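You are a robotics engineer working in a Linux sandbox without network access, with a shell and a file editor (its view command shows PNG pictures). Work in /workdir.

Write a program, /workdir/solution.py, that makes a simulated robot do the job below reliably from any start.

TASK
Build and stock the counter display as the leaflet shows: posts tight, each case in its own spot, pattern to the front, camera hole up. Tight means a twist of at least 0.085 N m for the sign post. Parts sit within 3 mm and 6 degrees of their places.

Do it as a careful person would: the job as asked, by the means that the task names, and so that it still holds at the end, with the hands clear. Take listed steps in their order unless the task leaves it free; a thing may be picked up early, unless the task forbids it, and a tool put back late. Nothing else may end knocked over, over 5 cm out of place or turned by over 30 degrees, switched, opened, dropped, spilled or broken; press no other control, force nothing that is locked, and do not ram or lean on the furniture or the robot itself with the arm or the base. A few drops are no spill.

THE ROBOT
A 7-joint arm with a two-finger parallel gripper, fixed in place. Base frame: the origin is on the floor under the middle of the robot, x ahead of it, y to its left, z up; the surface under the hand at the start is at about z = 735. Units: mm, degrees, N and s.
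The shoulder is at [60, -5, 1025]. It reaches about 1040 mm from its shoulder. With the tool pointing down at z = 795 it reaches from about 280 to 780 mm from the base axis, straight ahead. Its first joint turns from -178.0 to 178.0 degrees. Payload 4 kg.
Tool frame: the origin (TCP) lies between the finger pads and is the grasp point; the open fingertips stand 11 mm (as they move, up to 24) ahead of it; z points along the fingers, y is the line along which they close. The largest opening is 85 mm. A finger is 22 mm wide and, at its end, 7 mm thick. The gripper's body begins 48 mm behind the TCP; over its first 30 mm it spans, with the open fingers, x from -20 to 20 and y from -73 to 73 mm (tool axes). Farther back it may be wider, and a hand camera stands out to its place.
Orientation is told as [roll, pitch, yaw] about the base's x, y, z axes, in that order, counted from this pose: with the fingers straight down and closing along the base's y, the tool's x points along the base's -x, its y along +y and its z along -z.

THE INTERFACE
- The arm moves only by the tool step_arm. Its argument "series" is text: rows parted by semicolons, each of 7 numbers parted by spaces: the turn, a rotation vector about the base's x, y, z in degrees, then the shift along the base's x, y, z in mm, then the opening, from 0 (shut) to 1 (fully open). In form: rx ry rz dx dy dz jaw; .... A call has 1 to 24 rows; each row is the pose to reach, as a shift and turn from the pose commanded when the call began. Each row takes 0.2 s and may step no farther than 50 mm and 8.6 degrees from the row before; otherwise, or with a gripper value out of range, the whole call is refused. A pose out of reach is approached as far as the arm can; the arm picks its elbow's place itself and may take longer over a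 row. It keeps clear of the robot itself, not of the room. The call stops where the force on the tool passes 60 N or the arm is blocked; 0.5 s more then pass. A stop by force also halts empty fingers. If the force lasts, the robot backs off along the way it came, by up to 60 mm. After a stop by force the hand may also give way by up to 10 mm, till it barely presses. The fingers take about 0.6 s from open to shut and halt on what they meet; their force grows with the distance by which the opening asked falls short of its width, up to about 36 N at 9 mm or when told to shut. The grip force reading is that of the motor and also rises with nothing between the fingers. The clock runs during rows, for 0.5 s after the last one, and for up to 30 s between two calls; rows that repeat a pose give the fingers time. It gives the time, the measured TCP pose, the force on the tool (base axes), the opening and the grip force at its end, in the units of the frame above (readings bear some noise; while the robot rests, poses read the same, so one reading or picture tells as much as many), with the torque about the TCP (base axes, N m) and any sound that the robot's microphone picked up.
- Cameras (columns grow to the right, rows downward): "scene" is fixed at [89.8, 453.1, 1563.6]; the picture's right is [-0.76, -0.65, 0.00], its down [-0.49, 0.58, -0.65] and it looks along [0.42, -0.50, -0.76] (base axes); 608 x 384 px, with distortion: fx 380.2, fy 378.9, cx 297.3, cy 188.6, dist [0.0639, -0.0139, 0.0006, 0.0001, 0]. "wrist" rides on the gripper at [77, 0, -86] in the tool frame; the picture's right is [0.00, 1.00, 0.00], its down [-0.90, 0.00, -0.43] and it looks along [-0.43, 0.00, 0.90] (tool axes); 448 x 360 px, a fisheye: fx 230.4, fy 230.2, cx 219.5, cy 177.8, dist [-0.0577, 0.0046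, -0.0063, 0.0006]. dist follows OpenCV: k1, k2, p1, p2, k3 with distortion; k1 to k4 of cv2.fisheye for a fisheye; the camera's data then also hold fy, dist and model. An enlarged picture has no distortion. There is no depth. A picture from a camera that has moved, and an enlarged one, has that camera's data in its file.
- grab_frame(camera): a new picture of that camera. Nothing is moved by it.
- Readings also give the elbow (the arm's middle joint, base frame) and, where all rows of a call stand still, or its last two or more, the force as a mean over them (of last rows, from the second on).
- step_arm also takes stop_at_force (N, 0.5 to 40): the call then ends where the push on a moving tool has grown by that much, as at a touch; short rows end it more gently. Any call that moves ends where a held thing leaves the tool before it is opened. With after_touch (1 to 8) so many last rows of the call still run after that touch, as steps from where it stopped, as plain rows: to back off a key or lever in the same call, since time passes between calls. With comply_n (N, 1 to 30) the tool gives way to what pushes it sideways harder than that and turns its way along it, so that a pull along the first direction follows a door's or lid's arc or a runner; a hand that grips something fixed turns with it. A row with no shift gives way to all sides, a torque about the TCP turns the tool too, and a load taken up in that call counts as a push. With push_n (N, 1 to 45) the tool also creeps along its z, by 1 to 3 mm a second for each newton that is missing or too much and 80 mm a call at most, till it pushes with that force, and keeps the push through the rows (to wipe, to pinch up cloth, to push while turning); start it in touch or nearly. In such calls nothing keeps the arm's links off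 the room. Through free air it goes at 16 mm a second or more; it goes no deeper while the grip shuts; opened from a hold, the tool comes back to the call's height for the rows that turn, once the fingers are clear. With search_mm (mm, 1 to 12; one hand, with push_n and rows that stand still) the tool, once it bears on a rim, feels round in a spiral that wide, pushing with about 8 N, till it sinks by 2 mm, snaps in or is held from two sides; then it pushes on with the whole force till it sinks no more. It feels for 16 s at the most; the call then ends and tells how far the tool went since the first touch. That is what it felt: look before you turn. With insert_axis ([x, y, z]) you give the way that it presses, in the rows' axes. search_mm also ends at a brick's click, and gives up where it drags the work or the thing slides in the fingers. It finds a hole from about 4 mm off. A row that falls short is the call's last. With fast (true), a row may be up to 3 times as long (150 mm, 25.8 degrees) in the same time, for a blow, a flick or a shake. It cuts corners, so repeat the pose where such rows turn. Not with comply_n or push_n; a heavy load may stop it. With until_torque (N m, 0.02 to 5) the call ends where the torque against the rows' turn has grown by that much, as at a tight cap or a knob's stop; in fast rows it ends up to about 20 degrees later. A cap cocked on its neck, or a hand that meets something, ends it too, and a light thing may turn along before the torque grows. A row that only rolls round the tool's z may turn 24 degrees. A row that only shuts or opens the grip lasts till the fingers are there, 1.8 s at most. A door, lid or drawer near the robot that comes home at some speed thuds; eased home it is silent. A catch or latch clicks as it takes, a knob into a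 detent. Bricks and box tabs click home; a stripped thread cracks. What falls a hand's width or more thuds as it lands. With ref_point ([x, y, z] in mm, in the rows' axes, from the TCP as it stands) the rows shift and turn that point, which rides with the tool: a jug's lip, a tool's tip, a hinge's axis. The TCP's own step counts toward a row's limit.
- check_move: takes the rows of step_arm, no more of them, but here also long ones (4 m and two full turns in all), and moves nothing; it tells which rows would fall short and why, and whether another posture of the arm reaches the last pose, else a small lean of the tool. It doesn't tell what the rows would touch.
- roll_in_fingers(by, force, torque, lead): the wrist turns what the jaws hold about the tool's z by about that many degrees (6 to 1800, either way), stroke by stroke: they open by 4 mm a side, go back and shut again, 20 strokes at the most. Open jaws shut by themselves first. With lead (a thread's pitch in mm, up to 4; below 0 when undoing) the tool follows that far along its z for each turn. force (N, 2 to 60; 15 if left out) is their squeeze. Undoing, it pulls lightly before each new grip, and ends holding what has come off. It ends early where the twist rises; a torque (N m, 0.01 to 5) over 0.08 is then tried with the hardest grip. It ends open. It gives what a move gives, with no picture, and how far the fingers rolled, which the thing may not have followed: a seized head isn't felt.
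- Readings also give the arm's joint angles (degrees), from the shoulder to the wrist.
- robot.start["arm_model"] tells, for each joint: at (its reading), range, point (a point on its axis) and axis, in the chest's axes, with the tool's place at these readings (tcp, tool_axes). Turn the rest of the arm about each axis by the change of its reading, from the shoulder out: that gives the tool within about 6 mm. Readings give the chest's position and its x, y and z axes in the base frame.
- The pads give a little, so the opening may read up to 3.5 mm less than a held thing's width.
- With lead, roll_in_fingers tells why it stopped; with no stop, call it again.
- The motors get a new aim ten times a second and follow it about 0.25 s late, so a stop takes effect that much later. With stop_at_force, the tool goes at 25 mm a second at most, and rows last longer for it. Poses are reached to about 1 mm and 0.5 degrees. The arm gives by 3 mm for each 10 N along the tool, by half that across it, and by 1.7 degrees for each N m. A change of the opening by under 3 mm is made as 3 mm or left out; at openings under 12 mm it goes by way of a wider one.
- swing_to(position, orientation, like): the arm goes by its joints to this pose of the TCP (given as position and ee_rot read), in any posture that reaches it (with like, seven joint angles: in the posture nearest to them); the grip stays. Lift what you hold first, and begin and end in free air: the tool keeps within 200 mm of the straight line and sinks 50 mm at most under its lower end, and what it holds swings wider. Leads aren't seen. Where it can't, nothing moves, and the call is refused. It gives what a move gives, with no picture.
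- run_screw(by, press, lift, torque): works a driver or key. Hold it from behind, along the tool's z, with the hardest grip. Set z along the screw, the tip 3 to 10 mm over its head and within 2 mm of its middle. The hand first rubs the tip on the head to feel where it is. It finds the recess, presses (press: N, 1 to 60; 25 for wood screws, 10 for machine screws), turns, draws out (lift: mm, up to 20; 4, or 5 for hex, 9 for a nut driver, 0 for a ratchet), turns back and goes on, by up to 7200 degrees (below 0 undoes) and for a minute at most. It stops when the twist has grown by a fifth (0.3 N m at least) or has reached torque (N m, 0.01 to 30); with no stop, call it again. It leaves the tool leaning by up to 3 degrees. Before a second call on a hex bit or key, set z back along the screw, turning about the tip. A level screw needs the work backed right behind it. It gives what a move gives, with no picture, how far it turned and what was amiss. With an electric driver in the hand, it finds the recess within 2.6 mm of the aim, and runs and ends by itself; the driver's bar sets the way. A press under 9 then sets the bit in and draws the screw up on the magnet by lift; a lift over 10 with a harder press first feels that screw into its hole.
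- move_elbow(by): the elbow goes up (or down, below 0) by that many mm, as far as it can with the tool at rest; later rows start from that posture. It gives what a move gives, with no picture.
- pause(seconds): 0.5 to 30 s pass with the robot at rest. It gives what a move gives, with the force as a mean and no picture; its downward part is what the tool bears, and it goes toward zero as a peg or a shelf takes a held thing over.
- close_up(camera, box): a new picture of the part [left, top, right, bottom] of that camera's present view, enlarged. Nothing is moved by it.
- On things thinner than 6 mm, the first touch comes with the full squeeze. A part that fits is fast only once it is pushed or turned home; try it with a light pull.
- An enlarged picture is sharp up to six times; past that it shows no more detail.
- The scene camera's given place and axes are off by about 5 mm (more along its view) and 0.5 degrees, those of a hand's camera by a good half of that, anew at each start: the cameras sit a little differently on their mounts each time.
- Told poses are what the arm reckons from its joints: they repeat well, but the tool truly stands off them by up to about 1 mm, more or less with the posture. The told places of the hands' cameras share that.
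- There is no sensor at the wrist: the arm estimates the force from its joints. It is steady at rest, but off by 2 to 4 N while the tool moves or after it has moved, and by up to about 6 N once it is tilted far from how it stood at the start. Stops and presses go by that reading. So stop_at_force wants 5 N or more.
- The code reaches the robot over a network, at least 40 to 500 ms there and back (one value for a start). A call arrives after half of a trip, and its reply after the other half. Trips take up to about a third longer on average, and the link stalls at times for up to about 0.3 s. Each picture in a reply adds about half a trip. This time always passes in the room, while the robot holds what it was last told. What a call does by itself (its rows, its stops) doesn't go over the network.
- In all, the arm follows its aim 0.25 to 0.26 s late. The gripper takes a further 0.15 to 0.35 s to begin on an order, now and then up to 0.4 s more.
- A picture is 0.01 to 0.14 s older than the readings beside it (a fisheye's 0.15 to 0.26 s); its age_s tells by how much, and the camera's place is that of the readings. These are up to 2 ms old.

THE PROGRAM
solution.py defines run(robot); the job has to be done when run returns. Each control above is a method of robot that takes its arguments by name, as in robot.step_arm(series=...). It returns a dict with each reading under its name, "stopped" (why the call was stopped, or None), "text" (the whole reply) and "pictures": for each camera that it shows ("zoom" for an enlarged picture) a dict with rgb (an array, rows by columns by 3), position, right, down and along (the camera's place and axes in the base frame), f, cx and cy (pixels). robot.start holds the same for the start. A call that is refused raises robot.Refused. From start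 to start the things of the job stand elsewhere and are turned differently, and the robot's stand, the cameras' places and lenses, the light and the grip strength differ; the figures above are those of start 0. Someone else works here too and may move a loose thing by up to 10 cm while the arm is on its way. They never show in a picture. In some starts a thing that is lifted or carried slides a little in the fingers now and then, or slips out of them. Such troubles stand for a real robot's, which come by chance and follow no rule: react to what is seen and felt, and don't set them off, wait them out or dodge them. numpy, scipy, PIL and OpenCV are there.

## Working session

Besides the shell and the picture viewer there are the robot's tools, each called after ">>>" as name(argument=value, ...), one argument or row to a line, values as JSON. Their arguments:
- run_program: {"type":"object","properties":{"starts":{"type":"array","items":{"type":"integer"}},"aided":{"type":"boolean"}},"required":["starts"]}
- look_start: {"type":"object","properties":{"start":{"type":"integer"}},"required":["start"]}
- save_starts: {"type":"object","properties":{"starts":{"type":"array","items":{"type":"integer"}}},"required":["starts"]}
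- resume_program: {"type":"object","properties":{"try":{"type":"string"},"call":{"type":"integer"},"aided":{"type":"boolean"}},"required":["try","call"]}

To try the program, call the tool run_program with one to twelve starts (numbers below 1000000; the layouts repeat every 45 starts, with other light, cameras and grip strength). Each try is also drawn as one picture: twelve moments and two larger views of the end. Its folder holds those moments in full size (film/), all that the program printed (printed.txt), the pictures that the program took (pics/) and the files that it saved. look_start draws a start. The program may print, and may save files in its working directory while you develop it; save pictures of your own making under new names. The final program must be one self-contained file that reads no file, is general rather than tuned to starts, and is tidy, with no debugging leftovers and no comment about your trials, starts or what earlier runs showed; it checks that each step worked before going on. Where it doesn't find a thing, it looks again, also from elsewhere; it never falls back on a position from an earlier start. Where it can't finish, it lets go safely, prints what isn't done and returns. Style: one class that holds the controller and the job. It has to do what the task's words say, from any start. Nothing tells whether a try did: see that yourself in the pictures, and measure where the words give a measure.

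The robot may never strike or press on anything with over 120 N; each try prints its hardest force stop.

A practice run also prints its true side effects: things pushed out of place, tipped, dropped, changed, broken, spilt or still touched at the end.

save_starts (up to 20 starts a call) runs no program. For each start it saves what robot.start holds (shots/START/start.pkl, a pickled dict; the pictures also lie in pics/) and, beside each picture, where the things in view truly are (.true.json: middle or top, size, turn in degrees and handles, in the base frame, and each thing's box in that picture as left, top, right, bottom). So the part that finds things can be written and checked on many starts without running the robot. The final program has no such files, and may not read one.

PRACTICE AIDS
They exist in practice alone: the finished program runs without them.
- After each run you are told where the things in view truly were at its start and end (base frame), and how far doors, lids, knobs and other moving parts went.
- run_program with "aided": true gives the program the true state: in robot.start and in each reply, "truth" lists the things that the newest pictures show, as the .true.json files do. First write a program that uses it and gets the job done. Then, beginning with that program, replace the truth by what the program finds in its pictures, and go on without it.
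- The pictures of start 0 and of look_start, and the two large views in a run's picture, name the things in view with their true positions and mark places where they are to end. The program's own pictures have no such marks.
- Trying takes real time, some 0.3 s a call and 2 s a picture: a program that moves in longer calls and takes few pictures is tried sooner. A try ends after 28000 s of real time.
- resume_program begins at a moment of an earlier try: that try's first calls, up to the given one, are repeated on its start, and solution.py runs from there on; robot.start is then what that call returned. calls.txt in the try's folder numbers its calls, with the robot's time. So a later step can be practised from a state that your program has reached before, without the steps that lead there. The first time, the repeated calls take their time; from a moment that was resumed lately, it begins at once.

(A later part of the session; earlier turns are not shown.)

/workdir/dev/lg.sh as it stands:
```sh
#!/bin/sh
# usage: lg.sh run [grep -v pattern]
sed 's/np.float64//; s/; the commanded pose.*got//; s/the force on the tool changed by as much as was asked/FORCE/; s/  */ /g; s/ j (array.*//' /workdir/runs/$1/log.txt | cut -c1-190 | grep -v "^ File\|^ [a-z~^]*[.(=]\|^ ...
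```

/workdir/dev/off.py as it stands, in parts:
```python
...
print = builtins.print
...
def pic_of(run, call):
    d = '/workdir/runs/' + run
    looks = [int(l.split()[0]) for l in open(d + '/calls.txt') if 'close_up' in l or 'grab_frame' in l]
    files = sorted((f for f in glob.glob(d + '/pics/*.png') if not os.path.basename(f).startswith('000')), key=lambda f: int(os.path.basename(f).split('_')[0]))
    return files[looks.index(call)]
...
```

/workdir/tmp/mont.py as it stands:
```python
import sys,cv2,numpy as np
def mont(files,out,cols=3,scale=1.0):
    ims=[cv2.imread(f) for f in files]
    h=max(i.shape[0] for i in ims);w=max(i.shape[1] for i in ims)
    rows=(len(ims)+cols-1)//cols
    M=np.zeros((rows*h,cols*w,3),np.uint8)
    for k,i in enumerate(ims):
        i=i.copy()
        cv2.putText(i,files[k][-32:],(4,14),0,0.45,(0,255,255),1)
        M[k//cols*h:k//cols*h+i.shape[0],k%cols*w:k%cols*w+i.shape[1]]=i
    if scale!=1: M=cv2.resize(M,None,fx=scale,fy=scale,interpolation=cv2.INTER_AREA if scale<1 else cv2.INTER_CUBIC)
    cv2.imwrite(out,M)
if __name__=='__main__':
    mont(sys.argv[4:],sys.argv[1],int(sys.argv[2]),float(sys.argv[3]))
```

>>> run_program(
  starts=[2,6,9,15,0,3,4,13],
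)

```text
start 2: the program ran to its end; ended at 2664 s after 1129 calls; force stops 0; side effects: none; picture: runs/032_start2/film.png
truly, at the start (base frame, mm): display plinth middle [438.0, 375.0, 756.0], turned -45.0 degrees; white riser middle [457.0, 125.0, 774.0], turned -25.0 degrees; white riser middle [547.0, 16.0, 774.0], turned -38.0 degrees; display shelf middle [329.0, 265.0, 749.0], turned -45.0 degrees; header sign middle [697.0, 131.0, 782.0], turned 45.0 degrees; yellow price card middle [562.0, 159.0, 770.0], turned -45.0 degrees; red offer card middle [598.0, 194.0, 770.0], turned -45.0 degrees; purple case holder middle [148.0, 424.0, 754.0], turned -45.0 degrees; teal wave phone case middle [158.0, 624.0, 822.0], turned -45.0 degrees; purple case holder middle [184.0, 460.0, 754.0], turned -45.0 degrees; orange dotted phone case middle [51.0, 518.0, 822.0], turned -45.0 degrees; purple case holder middle [219.0, 495.0, 754.0], turned -45.0 degrees; yellow star phone case middle [193.0, 660.0, 822.0], turned -45.0 degrees; purple case holder middle [255.0, 530.0, 754.0], turned -45.0 degrees; white heart phone case middle [87.0, 553.0, 822.0], turned -45.0 degrees; purple case holder middle [349.0, 652.0, 753.0], turned -99.0 degrees
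truly, at the end (base frame, mm): display plinth middle [439.0, 377.0, 756.0], turned -45.0 degrees; white riser middle [352.0, 502.0, 792.0], turned 135.0 degrees; white riser middle [566.0, 291.0, 792.0], turned -45.0 degrees; display shelf middle [459.0, 396.0, 827.0], turned 135.0 degrees; header sign middle [490.0, 428.0, 1019.0], turned 135.0 degrees; yellow price card middle [338.0, 380.0, 772.0], turned -45.0 degrees; red offer card middle [445.0, 276.0, 772.0], turned -44.0 degrees; purple case holder middle [531.0, 326.0, 842.0], turned -45.0 degrees; teal wave phone case middle [388.0, 467.0, 912.0], turned -44.0 degrees; purple case holder middle [459.0, 396.0, 842.0], turned 136.0 degrees; orange dotted phone case middle [459.0, 396.0, 912.0], turned -44.0 degrees; purple case holder middle [347.0, 425.0, 772.0], turned -44.0 degrees; yellow star phone case middle [531.0, 326.0, 912.0], turned -45.0 degrees; purple case holder middle [489.0, 285.0, 772.0], turned 135.0 degrees; white heart phone case middle [347.0, 425.0, 842.0], turned -44.0 degrees; purple case holder middle [388.0, 467.0, 842.0], turned 136.0 degrees
0 post [49] caught 11
6 holder [249] LEFT holder: the part slipped out
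6 holder [258] found [-245. -122.  -19.] up [-0.01 -0.04  1.  ]
8 holder [360] LEFT holder: the part slipped out
8 holder [369] found [-243.   28.   -5.] up [-0.   -1.   -0.05]
8 holder [390] cost 288 parks [399] LEFT holder: the part slipped out
8 holder [408] found [ -22. -116.   -6.] up [ 0.   -1.    0.02]
8 holder [429] cost 232 parks [446] caught 3 [457] cost 206 parks [472] caught 10
9 holder [521] cost 182 parks [536] caught 26
10 holder holder: the part was not found
10 holder [630] found [  18. -127.    7.] up [ 0. -0. -1.]
10 holder [657] cost 231 parks holder: the part was not seen from close by
10 holder [692] found [ -34. -121.  -18.] up [0. 0. 1.]
12 case [802] slid [ 5.5 -0.2 -8.8 -0.1  1.3  0.4] [808] caught 15
13 case [845] slid [-1.6 -0.4 -4.4 -0.2  1.8  0.6]
16 case [953] slid [-1.8 -0.1 -4.4 -0.3 -0.4  0.6]
not done: [] calls 1129

start 6: the program ran to its end; ended at 2798 s after 1268 calls; force stops 0; side effects: none; picture: runs/032_start6/film.png
truly, at the start (base frame, mm): display plinth middle [471.0, 358.0, 756.0], turned -45.0 degrees; white riser middle [614.0, -3.0, 774.0], turned 142.0 degrees; white riser middle [543.0, 57.0, 774.0], turned -10.0 degrees; display shelf middle [362.0, 248.0, 749.0], turned -45.0 degrees; header sign middle [730.0, 115.0, 782.0], turned 45.0 degrees; yellow price card middle [595.0, 142.0, 770.0], turned -45.0 degrees; red offer card middle [631.0, 178.0, 770.0], turned -45.0 degrees; purple case holder middle [181.0, 406.0, 754.0], turned -45.0 degrees; teal wave phone case middle [189.0, 606.0, 822.0], turned -45.0 degrees; purple case holder middle [216.0, 441.0, 754.0], turned -45.0 degrees; orange dotted phone case middle [83.0, 499.0, 822.0], turned -45.0 degrees; purple case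 holder middle [251.0, 477.0, 754.0], turned -45.0 degrees; yellow star phone case middle [224.0, 641.0, 822.0], turned -45.0 degrees; purple case holder middle [286.0, 512.0, 754.0], turned -45.0 degrees; white heart phone case middle [118.0, 535.0, 822.0], turned -45.0 degrees; purple case holder middle [584.0, 460.0, 752.0], turned -140.0 degrees
truly, at the end (base frame, mm): display plinth middle [471.0, 360.0, 756.0], turned -44.0 degrees; white riser middle [383.0, 484.0, 792.0], turned 136.0 degrees; display shelf middle [491.0, 380.0, 827.0], turned 136.0 degrees; header sign middle [522.0, 411.0, 1019.0], turned 136.0 degrees; yellow price card middle [370.0, 363.0, 772.0], turned -44.0 degrees; red offer card middle [477.0, 258.0, 772.0], turned -44.0 degrees; purple case holder middle [563.0, 310.0, 842.0], turned -44.0 degrees; teal wave phone case middle [315.0, 327.0, 757.0], turned -151.0 degrees; purple case holder middle [378.0, 407.0, 772.0], turned 136.0 degrees; orange dotted phone case middle [492.0, 379.0, 912.0], turned -45.0 degrees; purple case holder middle [522.0, 269.0, 772.0], turned 135.0 degrees; yellow star phone case middle [563.0, 311.0, 912.0], turned -44.0 degrees; purple case holder middle [451.0, 338.0, 772.0], turned 136.0 degrees; white heart phone case middle [378.0, 407.0, 842.0], turned -43.0 degrees; purple case holder middle [491.0, 380.0, 842.0], turned 135.0 degrees; blue flower phone case middle [450.0, 338.0, 842.0], turned -44.0 degrees
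1 post [89] caught 12
12 case [466] caught 15 case: the part does not sit right
12 case [497] found [-100.   33.   79.] up [-0.  0.  1.]
12 case case: the part was not seen from close by
12 case [537] found [-100.   32.   85.] up [-0.  0.  1.]
12 case case: the part was not seen from close by
12 case [579] found [-100.   32.   78.] up [-0.  0.  1.]
12 case case: the part was not seen from close by
12 case [621] found [-100.   32.   78.] up [-0.  0.  1.]
12 case case: the part was not seen from close by
12 case [663] found [-100.   32.   82.] up [-0.  0.  1.]
12 case [709] slid [  5.9  -0.6  -5.8  -1.6 -17.9  -2. ] [714] slid [ 10.   -2.  -21.3   2.3  -5.    2.8] [727] caught 6 [739] caught 6 [748] slid [ 0.3  0.2  3.2 -0.7  1.  -0.1] [752] caught 9 [766] caught 10 [775] slid [ 0.2 -0.7 -4.9  0.9 -3.1  0.6] [789] caught 6 [798] slid [-1.3  0.2  2.9 -0.1  3.5  0. ] [809] caught 9 [821] caught 9 [834] caught 9 case: the part did not go in
12 case [851] caught 9 [863] caught 8 [875] caught 9 [887] caught 9 [899] caught 9 [911] caught 9 [923] caught 7 [935] caught 8 [950] caught 9 [959] slid [ 2.1 -0.8 -4.8  1.9 -5.6  0.9] case: the part did not go in
13 case [968] caught 5 [990] slid [-2.9 -0.2 -1.1 -0.   0.8 -0.3] case: the part does not sit right
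13 case [1028] found [ 2. 27. 78.] up [ 0. -0.  1.]
16 case [1115] slid [-1.4  0.1 -4.9 -0.5 -0.6  0.1]
not done: [12] calls 1268

start 9: the program ran to its end; ended at 5432 s after 2460 calls; force stops 0; side effects: none; picture: runs/032_start9/film.png
truly, at the start (base frame, mm): display plinth middle [483.0, 45.0, 756.0], turned -90.0 degrees; white riser middle [278.0, -253.0, 774.0], turned 179.0 degrees; white riser middle [325.0, -273.0, 774.0], turned 96.0 degrees; display shelf middle [328.0, 46.0, 749.0], turned -90.0 degrees; header sign middle [490.0, -310.0, 782.0], turned 0.0 degrees; yellow price card middle [416.0, -194.0, 770.0], turned -90.0 degrees; red offer card middle [466.0, -195.0, 770.0], turned -90.0 degrees; purple case holder middle [314.0, 286.0, 754.0], turned -90.0 degrees; teal wave phone case middle [463.0, 420.0, 822.0], turned -90.0 degrees; purple case holder middle [364.0, 286.0, 754.0], turned -90.0 degrees; orange dotted phone case middle [313.0, 421.0, 822.0], turned -90.0 degrees; purple case holder middle [414.0, 286.0, 754.0], turned -90.0 degrees; yellow star phone case middle [513.0, 420.0, 822.0], turned -90.0 degrees; purple case holder middle [464.0, 285.0, 754.0], turned -90.0 degrees; white heart phone case middle [363.0, 421.0, 822.0], turned -90.0 degrees; purple case holder middle [514.0, 285.0, 754.0], turned -90.0 degrees
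truly, at the end (base frame, mm): display plinth middle [487.0, 44.0, 756.0], turned -92.0 degrees; white riser middle [519.0, 193.0, 792.0], turned 88.0 degrees; white riser middle [510.0, -107.0, 792.0], turned 88.0 degrees; display shelf middle [514.0, 43.0, 827.0], turned 88.0 degrees; header sign middle [558.0, 42.0, 1019.0], turned 89.0 degrees; yellow price card middle [421.0, 121.0, 772.0], turned -92.0 degrees; red offer card middle [416.0, -29.0, 772.0], turned -92.0 degrees; purple case holder middle [511.0, -56.0, 842.0], turned -91.0 degrees; teal wave phone case middle [517.0, 144.0, 912.0], turned -91.0 degrees; purple case holder middle [514.0, 44.0, 842.0], turned -91.0 degrees; orange dotted phone case middle [514.0, 43.0, 912.0], turned -91.0 degrees; purple case holder middle [457.0, 45.0, 772.0], turned 89.0 degrees; yellow star phone case middle [511.0, -57.0, 912.0], turned -91.0 degrees; purple case holder middle [460.0, 145.0, 772.0], turned 89.0 degrees; white heart phone case middle [453.0, 147.0, 860.0], turned -93.0 degrees; purple case holder middle [454.0, -55.0, 772.0], turned 88.0 degrees
lder: the part was not seen from close by
5 holder [1674] found [ 81. 420.  14.] up [0.03 1.   0.01]
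0 post post: the part does not sit right
0 post [1707] found [-90.  48.   9.] up [0.01 1.   0.06]
0 post post: the part cannot be gripped where it lies
0 post [1737] found [188. -86.  38.] up [-0.01  1.   -0.1 ]
0 post post: the part cannot be gripped where it lies
0 post [1761] found [140.  -9.   8.] up [1.   0.   0.01]
0 post post: the part cannot be gripped where it lies
0 post [1792] found [-97.   7.   8.] up [ 1.   -0.   -0.01]
6 holder holder: the plinth was not seen
0 post post: the part cannot be gripped where it lies
0 post [1824] found [-155.  107.  -11.] up [-0.01  1.    0.  ]
0 post post: the part cannot be gripped where it lies
0 post [1855] found [ 39. -49.   9.] up [ 1.   -0.01 -0.  ]
0 post post: the part was not seen from close by
5 holder holder: the part was not seen from close by
5 holder [1917] found [27. 39. 17.] up [0.24 0.11 0.97]
6 holder holder: the plinth was not seen
5 holder holder: the part cannot be gripped where it lies
7 holder holder: the part cannot be gripped where it lies
7 holder [1987] found [ -2. -60.  22.] up [-0.02 -0.42  0.91]
7 holder holder: the part cannot be gripped where it lies
7 holder holder: the part was not found
7 holder [2087] found [-61. 182.  28.] up [ 0.91 -0.42  0.02]
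7 holder holder: the part was not seen from close by
8 holder holder: the part cannot be gripped where it lies
8 holder [2140] found [-83.  12.  10.] up [-0.01  0.99  0.13]
8 holder holder: the part cannot be gripped where it lies
8 holder [2186] found [-89.  15.  10.] up [-0.   -0.99  0.12]
8 holder holder: the part cannot be gripped where it lies
8 holder [2241] found [-95.  44.  43.] up [ 0.15 -0.07 -0.99]
6 holder holder: the plinth was not seen
8 holder holder: the part cannot be gripped where it lies
8 holder [2298] found [-97.  57.   5.] up [-0.08 -0.19  0.98]
8 holder holder: the part cannot be gripped where it lies
8 holder [2353] found [-97. -16.  32.] up [ 0.11 -0.99  0.04]
6 holder holder: the plinth was not seen
8 holder holder: the part cannot be gripped where it lies
9 holder holder: there is no free route
9 holder holder: there is no free route
9 holder holder: there is no free route
9 holder holder: there is no free route
9 holder holder: there is no free route
17 case case: the part does not sit right
17 case [2441] found [101. -33.   8.] up [-0.   -0.01  1.  ]
not done: [0, 5, 7, 8, 9, 11, 12, 14, 15, 16] calls 2460

start 15: the program ran to its end; ended at 1738 s after 867 calls; force stops 0; side effects: none; picture: runs/032_start15/film.png
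truly, at the start (base frame, mm): display plinth middle [425.0, -145.0, 756.0], turned -90.0 degrees; white riser middle [295.0, -385.0, 774.0], turned -176.0 degrees; white riser middle [279.0, -513.0, 774.0], turned 135.0 degrees; display shelf middle [294.0, -152.0, 749.0], turned -91.0 degrees; header sign middle [435.0, -500.0, 782.0], turned 0.0 degrees; yellow price card middle [360.0, -385.0, 770.0], turned -90.0 degrees; red offer card middle [410.0, -385.0, 770.0], turned -90.0 degrees; purple case holder middle [255.0, 95.0, 754.0], turned -90.0 degrees; teal wave phone case middle [403.0, 230.0, 822.0], turned -90.0 degrees; purple case holder middle [305.0, 95.0, 754.0], turned -90.0 degrees; orange dotted phone case middle [253.0, 230.0, 822.0], turned -90.0 degrees; purple case holder middle [355.0, 95.0, 754.0], turned -90.0 degrees; yellow star phone case middle [453.0, 230.0, 822.0], turned -90.0 degrees; purple case holder middle [405.0, 95.0, 754.0], turned -90.0 degrees; white heart phone case middle [303.0, 230.0, 822.0], turned -90.0 degrees; purple case holder middle [505.0, 112.0, 754.0], turned -161.0 degrees
truly, at the end (base frame, mm): display plinth middle [429.0, -145.0, 756.0], turned -89.0 degrees; white riser middle [454.0, 6.0, 792.0], turned -89.0 degrees; white riser middle [459.0, -294.0, 792.0], turned 91.0 degrees; display shelf middle [457.0, -144.0, 827.0], turned 91.0 degrees; header sign middle [500.0, -143.0, 1019.0], turned 91.0 degrees; yellow price card middle [359.0, -71.0, 772.0], turned -89.0 degrees; red offer card middle [363.0, -221.0, 772.0], turned -89.0 degrees; purple case holder middle [400.0, -245.0, 772.0], turned -89.0 degrees; teal wave phone case middle [454.0, -45.0, 912.0], turned -88.0 degrees;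 purple case holder middle [399.0, -145.0, 772.0], turned 91.0 degrees; orange dotted phone case middle [456.0, -145.0, 912.0], turned -88.0 degrees; purple case holder middle [397.0, -45.0, 772.0], turned -89.0 degrees; yellow star phone case middle [459.0, -245.0, 912.0], turned -89.0 degrees; purple case holder middle [458.0, -245.0, 842.0], turned -89.0 degrees; white heart phone case middle [397.0, -45.0, 842.0], turned -89.0 degrees; purple case holder middle [457.0, -144.0, 842.0], turned -88.0 degrees
3 riser [165] caught 6
5 holder [248] caught 6
7 holder [324] caught 6
13 case [540] caught 11 [552] caught 7 [565] caught 11
16 case [689] slid [-2.9 -0.8 -4.4  0.4 -0.3  0.7]
19 card [802] caught 7
not done: [] calls 867

start 0: the program ran to its end; ended at 4313 s after 1917 calls; force stops 0; side effects: none; picture: runs/032_start0/film.png
truly, at the start (base frame, mm): display plinth middle [475.0, -95.0, 756.0], turned -90.0 degrees; white riser middle [285.0, -403.0, 774.0], turned -167.0 degrees; white riser middle [270.0, -295.0, 774.0], turned -40.0 degrees; display shelf middle [320.0, -95.0, 749.0], turned -90.0 degrees; header sign middle [485.0, -450.0, 782.0], turned 0.0 degrees; yellow price card middle [410.0, -335.0, 770.0], turned -90.0 degrees; red offer card middle [460.0, -335.0, 770.0], turned -90.0 degrees; purple case holder middle [305.0, 145.0, 754.0], turned -90.0 degrees; teal wave phone case middle [453.0, 280.0, 822.0], turned -90.0 degrees; purple case holder middle [355.0, 145.0, 754.0], turned -90.0 degrees; orange dotted phone case middle [303.0, 280.0, 822.0], turned -90.0 degrees; purple case holder middle [405.0, 145.0, 754.0], turned -90.0 degrees; yellow star phone case middle [503.0, 280.0, 822.0], turned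 -90.0 degrees; purple case holder middle [466.0, 127.0, 754.0], turned 95.0 degrees; white heart phone case middle [353.0, 280.0, 822.0], turned -90.0 degrees; purple case holder middle [707.0, -73.0, 748.0], turned 80.0 degrees
truly, at the end (base frame, mm): display plinth middle [476.0, -94.0, 756.0], turned -90.0 degrees; white riser middle [504.0, -245.0, 792.0], turned 90.0 degrees; white riser middle [503.0, 55.0, 792.0], turned 90.0 degrees; display shelf middle [504.0, -95.0, 827.0], turned 90.0 degrees; header sign middle [547.0, -95.0, 1019.0], turned 90.0 degrees; yellow price card middle [410.0, -335.0, 770.0], turned -90.0 degrees; red offer card middle [408.0, -170.0, 772.0], turned -90.0 degrees; purple case holder middle [446.0, -195.0, 772.0], turned 90.0 degrees; teal wave phone case middle [499.0, 5.0, 912.0], turned -89.0 degrees; purple case holder middle [445.0, -95.0, 772.0], turned 90.0 degrees; orange dotted phone case middle [504.0, -96.0, 912.0], turned -90.0 degrees; purple case holder middle [463.0, 3.0, 775.0], turned -92.0 degrees; yellow star phone case middle [500.0, -195.0, 912.0], turned -90.0 degrees; purple case holder middle [503.0, 5.0, 842.0], turned -89.0 degrees; white heart phone case middle [352.0, 4.0, 759.0], turned -90.0 degrees; purple case holder middle [504.0, -95.0, 842.0], turned -90.0 degrees
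6.] up [-0.99 -0.01 -0.12]
1 post [1273] cost 271 post: the fingers did not close on the part
5 holder [1294] cost 240 parks holder: the fingers did not close on the part
7 holder holder: the part was not seen from close by
7 holder [1330] found [111. -24.  40.] up [ 0. -1.  0.]
7 holder holder: the part cannot be gripped where it lies
7 holder [1372] found [-29. 126.  74.] up [ 0.77  0.14 -0.62]
7 holder holder: the part was not seen from close by
7 holder [1423] found [-235.   45.   17.] up [ 0.6  -0.08  0.8 ]
7 holder holder: the part was not seen from close by
7 holder [1465] found [-192.   30.   70.] up [-0.98 -0.08  0.17]
0 post post: the part does not sit right
0 post [1496] found [-101.   48.   13.] up [ 0.98 -0.02  0.2 ]
0 post post: the part cannot be gripped where it lies
0 post [1529] found [162.  56.  10.] up [ 0.98 -0.04  0.22]
0 post post: there is no free route
0 post post: there is no free route
0 post post: there is no free route
0 post post: there is no free route
0 post post: there is no free route
7 holder holder: the part was not seen from close by
7 holder [1614] found [-36.  -6.  28.] up [-0.17 -0.9   0.4 ]
7 holder holder: the part cannot be gripped where it lies
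8 holder holder: the part cannot be gripped where it lies
8 holder [1642] found [-97. -17.   4.] up [0.01 0.29 0.96]
8 holder holder: the part cannot be gripped where it lies
8 holder [1668] found [-97. -17.   4.] up [0.01 0.28 0.96]
8 holder holder: the part cannot be gripped where it lies
8 holder [1694] found [-97. -17.   4.] up [-0.   -0.29  0.96]
8 holder holder: the part cannot be gripped where it lies
16 case case: step_arm was refused: row 1 steps farther than a row can; nothin
16 case [1748] slid [-2.6 -0.4 -4.7 -0.1 -0.4  0.6] [1757] caught 3
17 case case: there is no free route
17 case case: there is no free route
17 case case: there is no free route
17 case case: there is no free route
17 case case: there is no free route
17 case case: there is no free route
17 case case: there is no free route
18 card [1802] caught 19 [1811] cost 401 card: there is no free route
18 card card: there is no free route
18 card card: there is no free route
18 card card: there is no free route
18 card card: there is no free route
18 card card: there is no free route
18 card card: there is no free route
19 card [1837] cost 337 [1849] slid [-0.2 -0.2 -3.9  0.  -0.  -0.3] [1859] caught 7
13 case case: the plinth was not seen
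not done: [0, 1, 5, 7, 8, 11, 12, 14, 15, 17, 18] calls 1916

start 3: the program ran to its end; ended at 1732 s after 864 calls; force stops 0; side effects: none; picture: runs/032_start3/film.png
truly, at the start (base frame, mm): display plinth middle [483.0, -170.0, 756.0], turned -90.0 degrees; white riser middle [320.0, -399.0, 774.0], turned -5.0 degrees; white riser middle [362.0, -522.0, 774.0], turned 4.0 degrees; display shelf middle [315.0, -177.0, 749.0], turned -89.0 degrees; header sign middle [491.0, -525.0, 782.0], turned 0.0 degrees; yellow price card middle [417.0, -410.0, 770.0], turned -90.0 degrees; red offer card middle [467.0, -410.0, 770.0], turned -90.0 degrees; purple case holder middle [314.0, 71.0, 754.0], turned -90.0 degrees; teal wave phone case middle [463.0, 205.0, 822.0], turned -90.0 degrees; purple case holder middle [364.0, 70.0, 754.0], turned -90.0 degrees; orange dotted phone case middle [313.0, 206.0, 822.0], turned -90.0 degrees; purple case holder middle [414.0, 70.0, 754.0], turned -90.0 degrees; yellow star phone case middle [513.0, 204.0, 822.0], turned -90.0 degrees; purple case holder middle [464.0, 70.0, 754.0], turned -90.0 degrees; white heart phone case middle [363.0, 205.0, 822.0], turned -90.0 degrees; purple case holder middle [687.0, -45.0, 748.0], turned -151.0 degrees
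truly, at the end (base frame, mm): display plinth middle [485.0, -170.0, 756.0], turned -90.0 degrees; white riser middle [512.0, -20.0, 792.0], turned -90.0 degrees; white riser middle [514.0, -320.0, 792.0], turned -90.0 degrees; display shelf middle [513.0, -170.0, 827.0], turned 90.0 degrees; header sign middle [557.0, -169.0, 1019.0], turned 90.0 degrees; yellow price card middle [417.0, -95.0, 772.0], turned -90.0 degrees; red offer card middle [419.0, -246.0, 772.0], turned -90.0 degrees; purple case holder middle [456.0, -270.0, 772.0], turned -90.0 degrees; teal wave phone case middle [513.0, -70.0, 912.0], turned -89.0 degrees; purple case holder middle [455.0, -171.0, 772.0], turned 90.0 degrees; orange dotted phone case middle [513.0, -170.0, 912.0], turned -89.0 degrees; purple case holder middle [455.0, -70.0, 772.0], turned 91.0 degrees; yellow star phone case middle [514.0, -270.0, 912.0], turned -90.0 degrees; purple case holder middle [514.0, -269.0, 842.0], turned -90.0 degrees; white heart phone case middle [455.0, -70.0, 842.0], turned -89.0 degrees; purple case holder middle [513.0, -70.0, 842.0], turned -90.0 degrees
3 riser [161] caught 6 [171] caught 6 [181] caught 6
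6 holder [295] caught 5 [305] caught 6
13 case [551] caught 7
14 case [614] caught 12 [627] caught 13 [639] caught 15
16 case [713] slid [-3.7 -0.3 -4.7  0.3 -0.1  0.4]
not done: [] calls 864

start 4: the program ran to its end; ended at 2250 s after 1063 calls; force stops 0; side effects: none; picture: runs/032_start4/film.png
truly, at the start (base frame, mm): display plinth middle [444.0, 317.0, 756.0], turned -33.0 degrees; white riser middle [566.0, -40.0, 774.0], turned 56.0 degrees; white riser middle [483.0, -26.0, 774.0], turned 63.0 degrees; display shelf middle [329.0, 194.0, 749.0], turned -45.0 degrees; header sign middle [697.0, 60.0, 782.0], turned 45.0 degrees; yellow price card middle [562.0, 88.0, 770.0], turned -45.0 degrees; red offer card middle [598.0, 124.0, 770.0], turned -45.0 degrees; purple case holder middle [148.0, 354.0, 754.0], turned -45.0 degrees; teal wave phone case middle [158.0, 553.0, 822.0], turned -45.0 degrees; purple case holder middle [184.0, 389.0, 754.0], turned -45.0 degrees; orange dotted phone case middle [51.0, 447.0, 822.0], turned -45.0 degrees; purple case holder middle [219.0, 424.0, 754.0], turned -45.0 degrees; yellow star phone case middle [193.0, 589.0, 822.0], turned -45.0 degrees; purple case holder middle [255.0, 460.0, 754.0], turned -45.0 degrees; white heart phone case middle [87.0, 483.0, 822.0], turned -45.0 degrees; purple case holder middle [290.0, 495.0, 754.0], turned -45.0 degrees
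truly, at the end (base frame, mm): display plinth middle [444.0, 318.0, 756.0], turned -33.0 degrees; white riser middle [585.0, 259.0, 792.0], turned -33.0 degrees; display shelf middle [460.0, 341.0, 827.0], turned 147.0 degrees; header sign middle [484.0, 378.0, 1019.0], turned 147.0 degrees; yellow price card middle [344.0, 302.0, 772.0], turned -33.0 degrees; red offer card middle [471.0, 220.0, 772.0], turned -33.0 degrees; purple case holder middle [428.0, 293.0, 772.0], turned 146.0 degrees; teal wave phone case middle [376.0, 395.0, 912.0], turned -33.0 degrees; purple case holder middle [344.0, 348.0, 772.0], turned -33.0 degrees; orange dotted phone case middle [460.0, 340.0, 912.0], turned -34.0 degrees; purple case holder middle [543.0, 286.0, 842.0], turned -33.0 degrees; yellow star phone case middle [543.0, 287.0, 912.0], turned -33.0 degrees; purple case holder middle [460.0, 341.0, 842.0], turned 146.0 degrees; white heart phone case middle [345.0, 347.0, 842.0], turned -33.0 degrees; purple case holder middle [512.0, 238.0, 772.0], turned 147.0 degrees; blue flower phone case middle [428.0, 293.0, 842.0], turned -34.0 degrees
6 holder [251] LEFT holder: the part slipped out
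6 holder [260] found [-203.   68.   -7.] up [-0.03  1.    0.03]
6 holder [277] cost 303 parks [301] cost 232 parks [326] cost 206 parks [343] caught 9
10 holder holder: the part was not found
10 holder [548] found [  -2. -128.    8.] up [-0.    0.01 -1.  ]
10 holder [576] cost 230 parks [591] caught 3 [602] cost 161 parks
12 case [706] slid [ 2.8  0.2 -3.1 -0.8  4.7 -1.6] [720] caught 14
16 case [869] slid [-2.3 -0.1 -3.8  0.3 -0.1  0.4]
not done: [] calls 1058

start 13: the program ran to its end; ended at 7205 s after 2814 calls; force stops 2, the hardest at 62 N; side effects: none; picture: runs/032_start13/film.png
truly, at the start (base frame, mm): display plinth middle [475.0, -95.0, 756.0], turned -90.0 degrees; white riser middle [280.0, -332.0, 774.0], turned -3.0 degrees; white riser middle [340.0, -478.0, 774.0], turned -24.0 degrees; display shelf middle [320.0, -95.0, 749.0], turned -90.0 degrees; header sign middle [485.0, -450.0, 782.0], turned 0.0 degrees; yellow price card middle [410.0, -335.0, 770.0], turned -90.0 degrees; red offer card middle [460.0, -335.0, 770.0], turned -90.0 degrees; purple case holder middle [305.0, 145.0, 754.0], turned -90.0 degrees; teal wave phone case middle [453.0, 280.0, 822.0], turned -90.0 degrees; purple case holder middle [355.0, 145.0, 754.0], turned -90.0 degrees; orange dotted phone case middle [303.0, 280.0, 822.0], turned -90.0 degrees; purple case holder middle [405.0, 145.0, 754.0], turned -90.0 degrees; yellow star phone case middle [503.0, 280.0, 822.0], turned -90.0 degrees; purple case holder middle [455.0, 145.0, 754.0], turned -90.0 degrees; white heart phone case middle [353.0, 280.0, 822.0], turned -90.0 degrees; purple case holder middle [634.0, -61.0, 748.0], turned -112.0 degrees
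truly, at the end (base frame, mm): display plinth middle [454.0, -97.0, 756.0], turned -81.0 degrees; white riser middle [387.0, 135.0, 750.0], turned 103.0 degrees; white riser middle [504.0, -240.0, 793.0], turned -81.0 degrees; display shelf middle [481.0, -93.0, 802.0], turned 99.0 degrees; header sign middle [525.0, -86.0, 1019.0], turned -81.0 degrees; yellow price card middle [374.0, -33.0, 772.0], turned -81.0 degrees; red offer card middle [396.0, -182.0, 772.0], turned -81.0 degrees; purple case holder middle [430.0, -6.0, 772.0], turned 101.0 degrees; teal wave phone case middle [285.0, 2.0, 761.0], turned -96.0 degrees; purple case holder middle [475.0, -193.0, 834.0], turned -76.0 degrees; orange dotted phone case middle [632.0, -68.0, 747.0], turned -81.0 degrees; purple case holder middle [432.0, -201.0, 781.0], turned -81.0 degrees; yellow star phone case middle [407.0, -208.0, 842.0], turned -76.0 degrees; purple case holder middle [401.0, -105.0, 771.0], turned -81.0 degrees; white heart phone case middle [277.0, -3.0, 747.0], turned -81.0 degrees; purple case holder middle [340.0, -96.0, 754.0], turned -89.0 degrees
holder: the part does not sit right
9 holder [2068] found [-93. -11.   1.] up [ 0.   -0.01  1.  ]
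19 card card: the plinth was not seen
11 sign sign: the part does not sit right
10 holder holder: the plinth was not seen
11 sign [2106] found [  1.  72. 237.] up [0.01 0.   1.  ]
19 card card: the plinth was not seen
18 card card: the plinth was not seen
10 holder holder: the part does not sit right
10 holder [2155] found [  1. -42.  12.] up [ 0.01 -1.   -0.  ]
19 card card: the plinth was not seen
2 riser [2186] cost 219 parks riser: the fingers did not close on the part
2 riser riser: the part was not seen from close by
2 riser [2210] found [-203.  -33.   -8.] up [ 0.02 -1.    0.  ]
19 card card: the part does not sit right
18 card card: the plinth was not seen
19 card [2236] found [20. 99. 33.] up [ 0.14 -0.14 -0.98]
2 riser riser: there is no free route
2 riser riser: there is no free route
2 riser riser: there is no free route
3 riser riser: the part was not seen from close by
3 riser [2297] found [ 68. 126.   2.] up [-0.52  0.85 -0.12]
3 riser riser: the part cannot be gripped where it lies
3 riser [2322] found [196. 144.   3.] up [ 0.09 -0.32  0.94]
3 riser riser: the part was not seen from close by
3 riser [2346] found [229. 164.  44.] up [ 0.06  0.39 -0.92]
3 riser [2368] cost 221 parks riser: the fingers did not close on the part
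3 riser [2383] cost 227 parks riser: the fingers met something
3 riser [2399] cost 226 parks riser: the fingers did not close on the part
8 holder holder: the part was not found
8 holder [2592] found [ 2. 68. 43.] up [-0.21  0.11 -0.97]
8 holder holder: the part cannot be gripped where it lies
9 holder [2618] cost 174 parks [2625] caught 20 holder: the fingers met something
9 holder [2641] cost 179 parks [2646] caught 18 holder: the fingers met something
9 holder [2660] cost 180 parks [2666] caught 18 holder: the fingers met something
9 holder [2682] cost 181 parks [2687] caught 17 holder: the fingers met something
9 holder [2698] cost 179 parks [2705] caught 16 holder: the fingers met something
10 holder holder: the part cannot be gripped where it lies
10 holder [2721] found [ -1. -68.  14.] up [ 0.    1.   -0.02]
10 holder holder: the part cannot be gripped where it lies
10 holder [2746] found [ -0. -67.  12.] up [-0.01  1.    0.02]
10 holder holder: the part cannot be gripped where it lies
19 card card: the part cannot be gripped where it lies
not done: [2, 3, 4, 5, 6, 7, 8, 9, 10, 12, 13, 14, 15, 16, 17, 19] calls 2814
```

```bash
cd /workdir/runs; for s in 9 0 13; do echo "--- $s"; head -16 032_start$s/printed.txt | cut -c1-220; done
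```

```text
--- 9
13 case case: the part does not sit right
13 case [550] found [ 1. 26. 79.] up [ 0. -0.  1.]
14 case case: the part does not sit right
14 case [594] found [98. 29. 77.] up [-0.01  0.01  1.  ]
16 case [650] slid [-1.1 -0.5 -3.9  0.  -0.6  1.3] [657] caught 4
17 case case: the part does not sit right
16 case case: the part does not sit right
14 case case: the part does not sit right
13 case case: the part does not sit right
13 case [839] found [ 1. 27. 78.] up [ 0.01 -0.    1.  ]
14 case [846] found [100.  27. 227.] up [ 0. -0. -1.]
16 case [853] found [  0. -34.   9.] up [-0.   -0.03  1.  ]
17 case [857] found [ 99. -31.   8.] up [-0.01 -0.    1.  ]
14 case case: the part cannot be gripped where it lies
14 case [900] found [99. 27. 78.] up [-0.01 -0.    1.  ]
17 case case: the part does not sit right
--- 0
12 case [449] slid [ 0.8  0.1 -1.2 -0.8  3.9 -1.6] [462] caught 15 [474] caught 15 [488] caught 18 [501] caught 15 [513] caught 9
13 case [553] slid [-4.4 -0.2  3.1 -0.2  6.9  1. ] [557] slid [-1.7 -0.1 -3.6  0.4 -4.7 -0. ]
14 case [616] caught 15
15 case [661] slid [ 7.7  0.8 -5.7  1.3 15.3 -0.8] case: the part does not sit right
15 case [688] found [-98. -48.  13.] up [ 0.    0.99 -0.16]
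12 case case: the part does not sit right
8 holder holder: the part does not sit right
8 holder [724] found [-97. -16.   4.] up [ 0.   -0.29  0.96]
12 case [728] found [-100.   28.   79.] up [ 0. -0.  1.]
14 case case: the part does not sit right
13 case case: the part does not sit right
13 case [766] found [ 2. 28. 78.] up [ 0. -0.  1.]
14 case [773] found [101.  29.  78.] up [0. 0. 1.]
8 holder holder: the part cannot be gripped where it lies
8 holder [783] found [-97. -16.   4.] up [ 0.   -0.29  0.96]
8 holder holder: the part cannot be gripped where it lies
--- 13
12 case [468] slid [ 3.  -0.1 -3.5 -0.7  4.4 -0.9] [481] caught 15 [493] caught 12
13 case [537] slid [ 0.8 -0.3 -0.9  0.5 -3.1  0.3] [553] caught 6 [566] caught 11 [578] caught 9 [591] caught 11 [604] caught 11 [616] caught 12
14 case [673] caught 16
16 case [748] slid [-2.7 -0.7 -5.   0.4 -0.2  1.2]
12 case case: the part does not sit right
12 case [916] found [-102.   28.  227.] up [-0.01  0.01 -1.  ]
12 case case: the part cannot be gripped where it lies
12 case [955] found [ 8. 71. 43.] up [-0.97 -0.23 -0.03]
5 holder holder: the part does not sit right
5 holder [994] found [-98.  28.  72.] up [-0.04  0.01  1.  ]
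15 case case: the part does not sit right
13 case case: the plinth was not seen
15 case [1076] found [28. 10. 49.] up [ 0.99 -0.02  0.15]
14 case case: the part does not sit right
8 holder holder: the part does not sit right
8 holder [1113] found [-100.  -41.    4.] up [0.01 0.32 0.95]
```

```bash
cd /workdir/dev; ./lg.sh 032_start9 | sed -n '/=== step 13 case orange install/,/track_down/p' | head -30; ./lg.sh 032_start0 | sed -n '/=== step 15 case white install/,/track_down/p' | head -30
```

```text
=== step 13 case orange install
 [499] fit#258 rack 0.81 d=[ 2.17 2.02 -0.25 -0. 0. -0.46] -> [440.49 419.17 761.99 1.19 -1.4 -90.4 ]
 [500] fit#259 case 0.78 d=[-0.78 -1.41 0.21 -0. -0.01 0.06] -> [314.57 420.8 743.56 1.18 -1.41 -90.34]
 take case orange hold [ 30.01 0. 152.66 -0. -7. 180. ] cost 16.2 tool [310. 391.19 896.23 -7.15 -1.6 89.55]
 sank, left 0.2 F [-0.3, 1.0, -0.6]
 taken width 11.7 force [-2.1, 0.1, -2.6] [69.1, 31.3, 13.3, 88.0, -1.7, 66.7, -147.1]
 [513] fit#260 case 0.89 d=[ 0.46 0.33 -1.48 0.21 0.01 1.4 ] -> [513.43 42.97 873.6 8.3 -1.65 -92.82]
 [514] fit#261 plinth 1.00 d=[ 0.71 0.22 0.17 0. -0. 0.15] -> [485.1 43.4 757.84 0. -0. -91.48]
 [514] fit#262 holder 0.92 d=[-0.82 -0.71 0. 0. -0. -0.39] -> [512.88 43.56 827.9 -0. -0. -91.83]
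 lined up case end [-0.85 0.39 8.04 6. 4.5 0.24] grip [ 30.42 0.36 151.39 -0.21 -7.05 -178.61] [24.4, 15.5, 28.7, 95.0, -5.2, 65.5, -87.0]
 [517] fit#263 case 0.86 d=[ 0.49 0.18 -1.23 0.11 0.01 0.23] -> [512.17 44.1 860.95 8.32 -1.55 -91.45]
 [518] fit#264 plinth 1.00 d=[-0.29 -0.09 0.24 0. 0. 0.01] -> [485.02 43.69 757.92 0. 0. -91.47]
 [518] fit#265 holder 0.93 d=[-0.13 -0.24 0. -0. 0. 0.19] -> [512.56 43.99 827.97 0. 0. -91.64]
 sank, left 0.0 F [0.3, -0.8, 1.0]
 let go at [-1.96 28.11 86.26 5.99 4.77 -0.16] F [0.3, -0.8, 1.0]
 [530] fit#266 plinth 1.00 d=[ 0.57 0.8 -0.09 -0. -0. -0.14] -> [485.8 43.1 757.59 -0. 0. -91.62]
 [531] fit#267 case 0.79 d=[-0.16 -0.27 0.04 3.7 -0. 0.16] -> [513.08 43.5 835.63 2.87 -2.96 -91.59]
 [531] fit#268 case 0.80 d=[-0.04 -0.44 0.54 3.61 -0. 0.33] -> [512.91 43.38 836.12 2.8 -2.89 -91.42]
 inspected case [-0.16 -0.27 0.04 3.7 -0. 0.16] on plinth [-1.17 27.26 78.04 3.7 -0.01 -0.01]
 [541] fit#269 plinth 0.97 d=[-1.16 0.7 -0.07 0. 0. -0.01] -> [486.53 44.24 757.6 0. -0. -91.62]
 [542] fit#270 case 0.58 d=[ 1.4 -0.82 -0.04 -0.99 0. 0.32] -> [512.42 43.12 835.54 0. -0.01 -91.47]
 [542] fit#271 case 0.65 d=[ 1.43 -3.34 0.06 -2.02 -0.02 0.34] -> [509.9 43.17 835.6 -0.81 0.8 -91.44]
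 inspected case [ 0. -0.8 0. 1. 0. -0. ] on plinth [-1.01 26.73 78. 1. -0. -0.16]
case: the part does not sit right
=== step 13 case orange track_down
=== step 13 case orange install
=== step 14 case yellow install
 [552] fit#272 rack 0.77 d=[ 1.14 -0.83 0.35 -0. 0. -0.12] -> [439.64 418.04 762.32 1.19 -1.4 -90.52]
 [553] fit#273 case 0.74 d=[ 0.31 -0.64 -0.15 -0.04 0. -0.09] -> [514.41 417.01 749.32 1.16 -1.37 -90.61]
 take case yellow hold [ 33. 0. 151.5 -0. -0. 180. ] cost 4.7 tool [509.8 384.39 900.83 -0.14 -1.61 89.38]
=== step 15 case white install
 [643] fit#298 rack 0.86 d=[-2.66 -1.46 0.36 -0.01 -0. 0.59] -> [429.09 281.27 763.75 1.07 -1.17 -89.59]
 [644] fit#299 case 0.86 d=[ 0.74 1.03 0.23 0.31 0.01 -0.39] -> [355.52 279.99 747.15 1.33 -1.4 -89.98]
 take case white hold [-38.93 0. 153.43 -0. -14. 0. ] cost 7.5 tool [350.85 319.05 900.48 -14.05 -1.71 -90.2 ]
 sank, left 0.0 F [0.0, 0.4, 1.2]
 taken width 11.5 force [-0.5, 0.0, 0.9] [39.4, 32.8, -23.8, 89.0, 22.0, 73.8, 19.9]
 [660] fit#300 case 0.48 d=[-0.09 0.29 -0.61 0.37 0. -1.06] -> [445.88 5.31 802.52 -3.83 -3.27 -88.85]
 [661] fit#301 plinth 1.00 d=[-0.21 -1.34 0.18 0. 0. -0.08] -> [475.67 -94.54 757.88 0. -0. -89.94]
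 [661] fit#302 holder 0.45 d=[-0.01 0.69 0. -0. -0. 0.58] -> [445.49 6.37 757.95 0. -0. -89.37]
 NOTE slid [ 7.7 0.8 -5.7 1.3 15.3 -0.8]
 [665] fit#303 case 0.97 d=[-0.33 0.04 0.3 -0.07 -0. -0.26] -> [443.6 4.74 802.12 -3.95 -3.44 -89.74]
 [666] fit#304 plinth 0.95 d=[ 0.25 -0.34 0.3 -0. -0.01 -0.02] -> [475.33 -94.79 758. -0.01 -0. -89.96]
 [666] fit#305 holder 0.35 d=[ 0.13 -0.03 0. -0. 0. 0.75] -> [444.47 6. 758.06 -0.01 -0.01 -89.22]
 lined up case end [ 0.85 0. 3.45 0. -4.5 0. ] grip [-47.03 -0.8 159.48 1.2 -29.51 -0.96] [22.1, 28.4, -14.5, 98.3, 35.2, 78.5, 38.3]
 [669] fit#306 case 0.94 d=[-0.05 0.07 0.01 -0.21 0.02 -0.26] -> [443.99 5.67 790.63 -3.34 -3.43 -89.5 ]
 [670] fit#307 plinth 1.00 d=[-0.11 0.32 0.24 0. -0. 0. ] -> [475.65 -94.67 757.94 -0. -0. -89.96]
 [670] fit#308 holder 0.37 d=[-0. 0.23 -0. -0. -0. 0.52] -> [445.05 6.24 758.01 -0. -0. -89.45]
 sank, left -0.7 F [-0.2, 1.1, 1.6]
 let go at [-100.31 -30.43 11.1 -0.06 -4.81 0.06] F [-0.2, 1.1, 1.6]
 [678] fit#309 plinth 0.84 d=[ 0.29 -0.81 -0.03 -0. -0. -0.08] -> [474.84 -94.97 757.68 -0. -0. -90.04]
 [679] fit#310 case 0.50 d=[ 0.02 0.58 0.04 -6.2 -0. 0.33] -> [444.73 5.97 765.71 -4.86 4.87 -89.63]
 [679] fit#311 case 0.45 d=[-0.05 -2.87 0.09 9.52 0. 0.21] -> [441.28 6.04 765.77 7.47 -7.47 -89.62]
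 inspected case [ 0. 0. 0. 0. 0. -0.] on plinth [-100.93 -30.77 8. -0. -0. -0.01]
case: the part does not sit right
=== step 15 case white track_down
```

```bash
cd /workdir/runs; python ../tmp/mont.py ../tmp/m.png 4 0.44 032_start9/ov/531_267_case0.jpg 032_start9/ov/542_270_case0.jpg 032_start9/ov/542_271_case0.jpg 032_start0/ov/644_299_case0.jpg 032_start0/ov/660_300_case0.jpg 032_start0/ov/661_302_holder0.jpg 032_start0/ov/669_306_case0.jpg 032_start0/ov/679_310_case0.jpg
```

```text
(no output)
```

View /workdir/tmp/m.png

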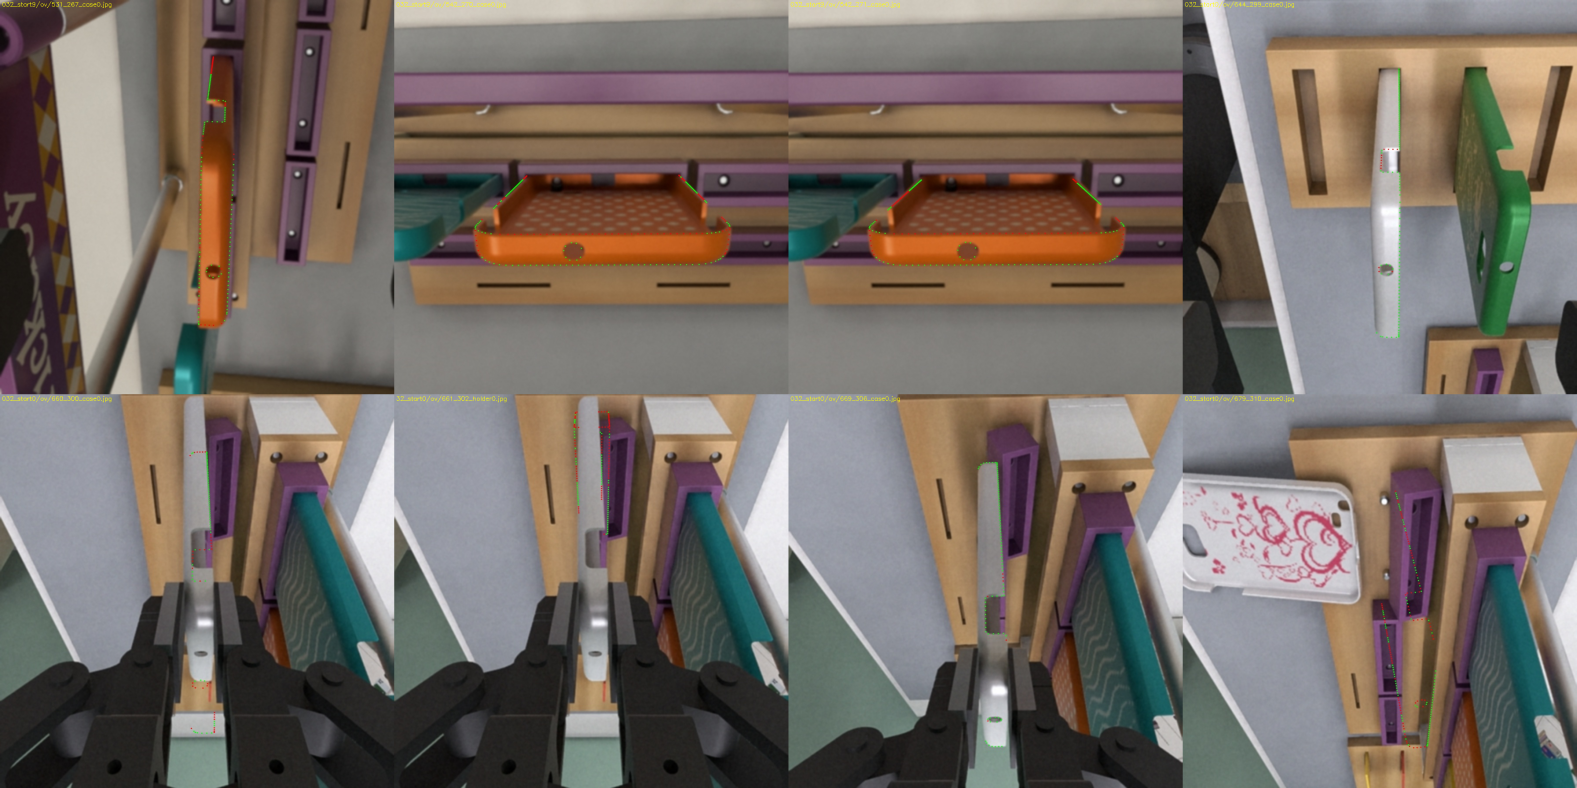

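```bash
cd /workdir/dev; python - <<'E'
from off import *
run='032_start0'
looks=[int(l.split()[0]) for l in open(f'/workdir/runs/{run}/calls.txt') if 'grab_frame' in l]
L=[c for c in looks if 440<c<665]; print(L)
pick=[L[1],L[-12],L[-8],L[-6],L[-4],L[-3],L[-2],L[-1]]; print(pick)
import subprocess; subprocess.run(['python','../tmp/mont.py','../tmp/m.png','4','0.85',*[pic_of(run,c) for c in pick]])
E
awk '$1>=645 && $1<=660' ../runs/032_start0/moves.txt | cut -c1-130
```

```text
[449, 453, 457, 467, 471, 479, 483, 493, 497, 506, 510, 518, 522, 532, 536, 553, 557, 561, 565, 574, 585, 588, 608, 612, 621, 625, 637, 643, 661]
[453, 561, 588, 612, 625, 637, 643, 661]
645 step_arm 1434.3 [350.0, 336.3, 974.9] [1.2, -14.2, -90.5] [0.5, -0.5, 1.0] 24.1 [40.4, 32.1, -24.7, 81.2, 20.4, 82.4, 21.5] 0.
646 step_arm 1436.5 [350.3, 319.0, 944.7] [1.6, -13.9, -90.1] [-0.9, 0.0, 0.8] 24.1 [38.8, 31.8, -24.5, 87.8, 21.3, 75.8, 21.3] 0.
647 step_arm 1438.0 [349.9, 319.1, 936.6] [2.0, -14.3, -90.7] [-0.1, -1.0, 2.0] 24.1 [39.3, 32.4, -24.0, 88.5, 21.8, 74.8, 20.1] -
648 step_arm 1440.4 [350.1, 319.4, 928.8] [2.0, -14.3, -90.7] [-0.1, -0.1, 1.7] 24.1 [39.4, 32.9, -23.9, 89.2, 22.1, 73.7, 19.7] 0
649 step_arm 1442.8 [349.8, 318.5, 928.9] [2.0, -14.3, -90.7] [0.9, -0.7, 1.2] 24.1 [39.4, 32.8, -23.9, 89.3, 22.0, 73.6, 19.7] 0.
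650 step_arm 1445.1 [349.9, 318.6, 928.0] [2.0, -14.3, -90.7] [-0.4, -0.2, 1.5] 24.1 [39.4, 32.9, -23.8, 89.4, 22.1, 73.5, 19.7] 0
651 step_arm 1447.4 [350.3, 319.6, 928.4] [2.0, -14.3, -90.7] [0.1, -0.3, 2.8] 24.1 [39.5, 33.0, -23.8, 89.1, 22.1, 73.6, 19.7] 0.
652 step_arm 1449.8 [349.8, 319.1, 928.8] [2.0, -14.2, -90.7] [-0.6, 0.8, 0.5] 24.1 [39.5, 32.9, -23.8, 89.2, 22.0, 73.6, 19.7] 0.
653 step_arm 1452.8 [351.1, 319.0, 900.5] [2.0, -14.3, -90.7] [0.0, 0.4, 1.2] 24.1 [39.8, 35.0, -23.2, 91.4, 23.1, 69.6, 18.4] 0.0
654 step_arm 1454.5 [351.1, 319.0, 900.7] [1.9, -14.2, -90.7] [-0.2, 0.5, 1.5] 11.5 [39.7, 35.0, -23.2, 91.4, 23.1, 69.6, 18.4] 0.
655 step_arm 1457.9 [351.2, 319.3, 929.9] [2.0, -14.2, -90.7] [-0.5, 0.0, 0.9] 11.5 [39.4, 32.8, -23.8, 89.0, 22.0, 73.8, 19.9] 0.
656 step_arm 1459.5 [351.0, 319.2, 955.2] [2.0, -14.2, -90.7] [-0.1, -1.3, 1.5] 11.5 [39.2, 31.2, -24.2, 86.6, 21.1, 77.6, 21.1] -
657 step_arm 1462.5 [346.4, 164.5, 952.8] [1.1, -16.2, -90.1] [-0.1, -0.5, 1.1] 11.5 [23.6, 18.0, -23.0, 107.7, 20.3, 68.3, 34.1] 
658 step_arm 1465.4 [445.6, 56.1, 952.0] [0.3, -18.7, -89.9] [0.1, 0.6, 1.2] 11.5 [9.5, 22.3, -16.9, 101.7, 25.4, 67.3, 52.5] -2.4
659 close_up None None None None None None  1
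660 close_up None None None None None None  1
```

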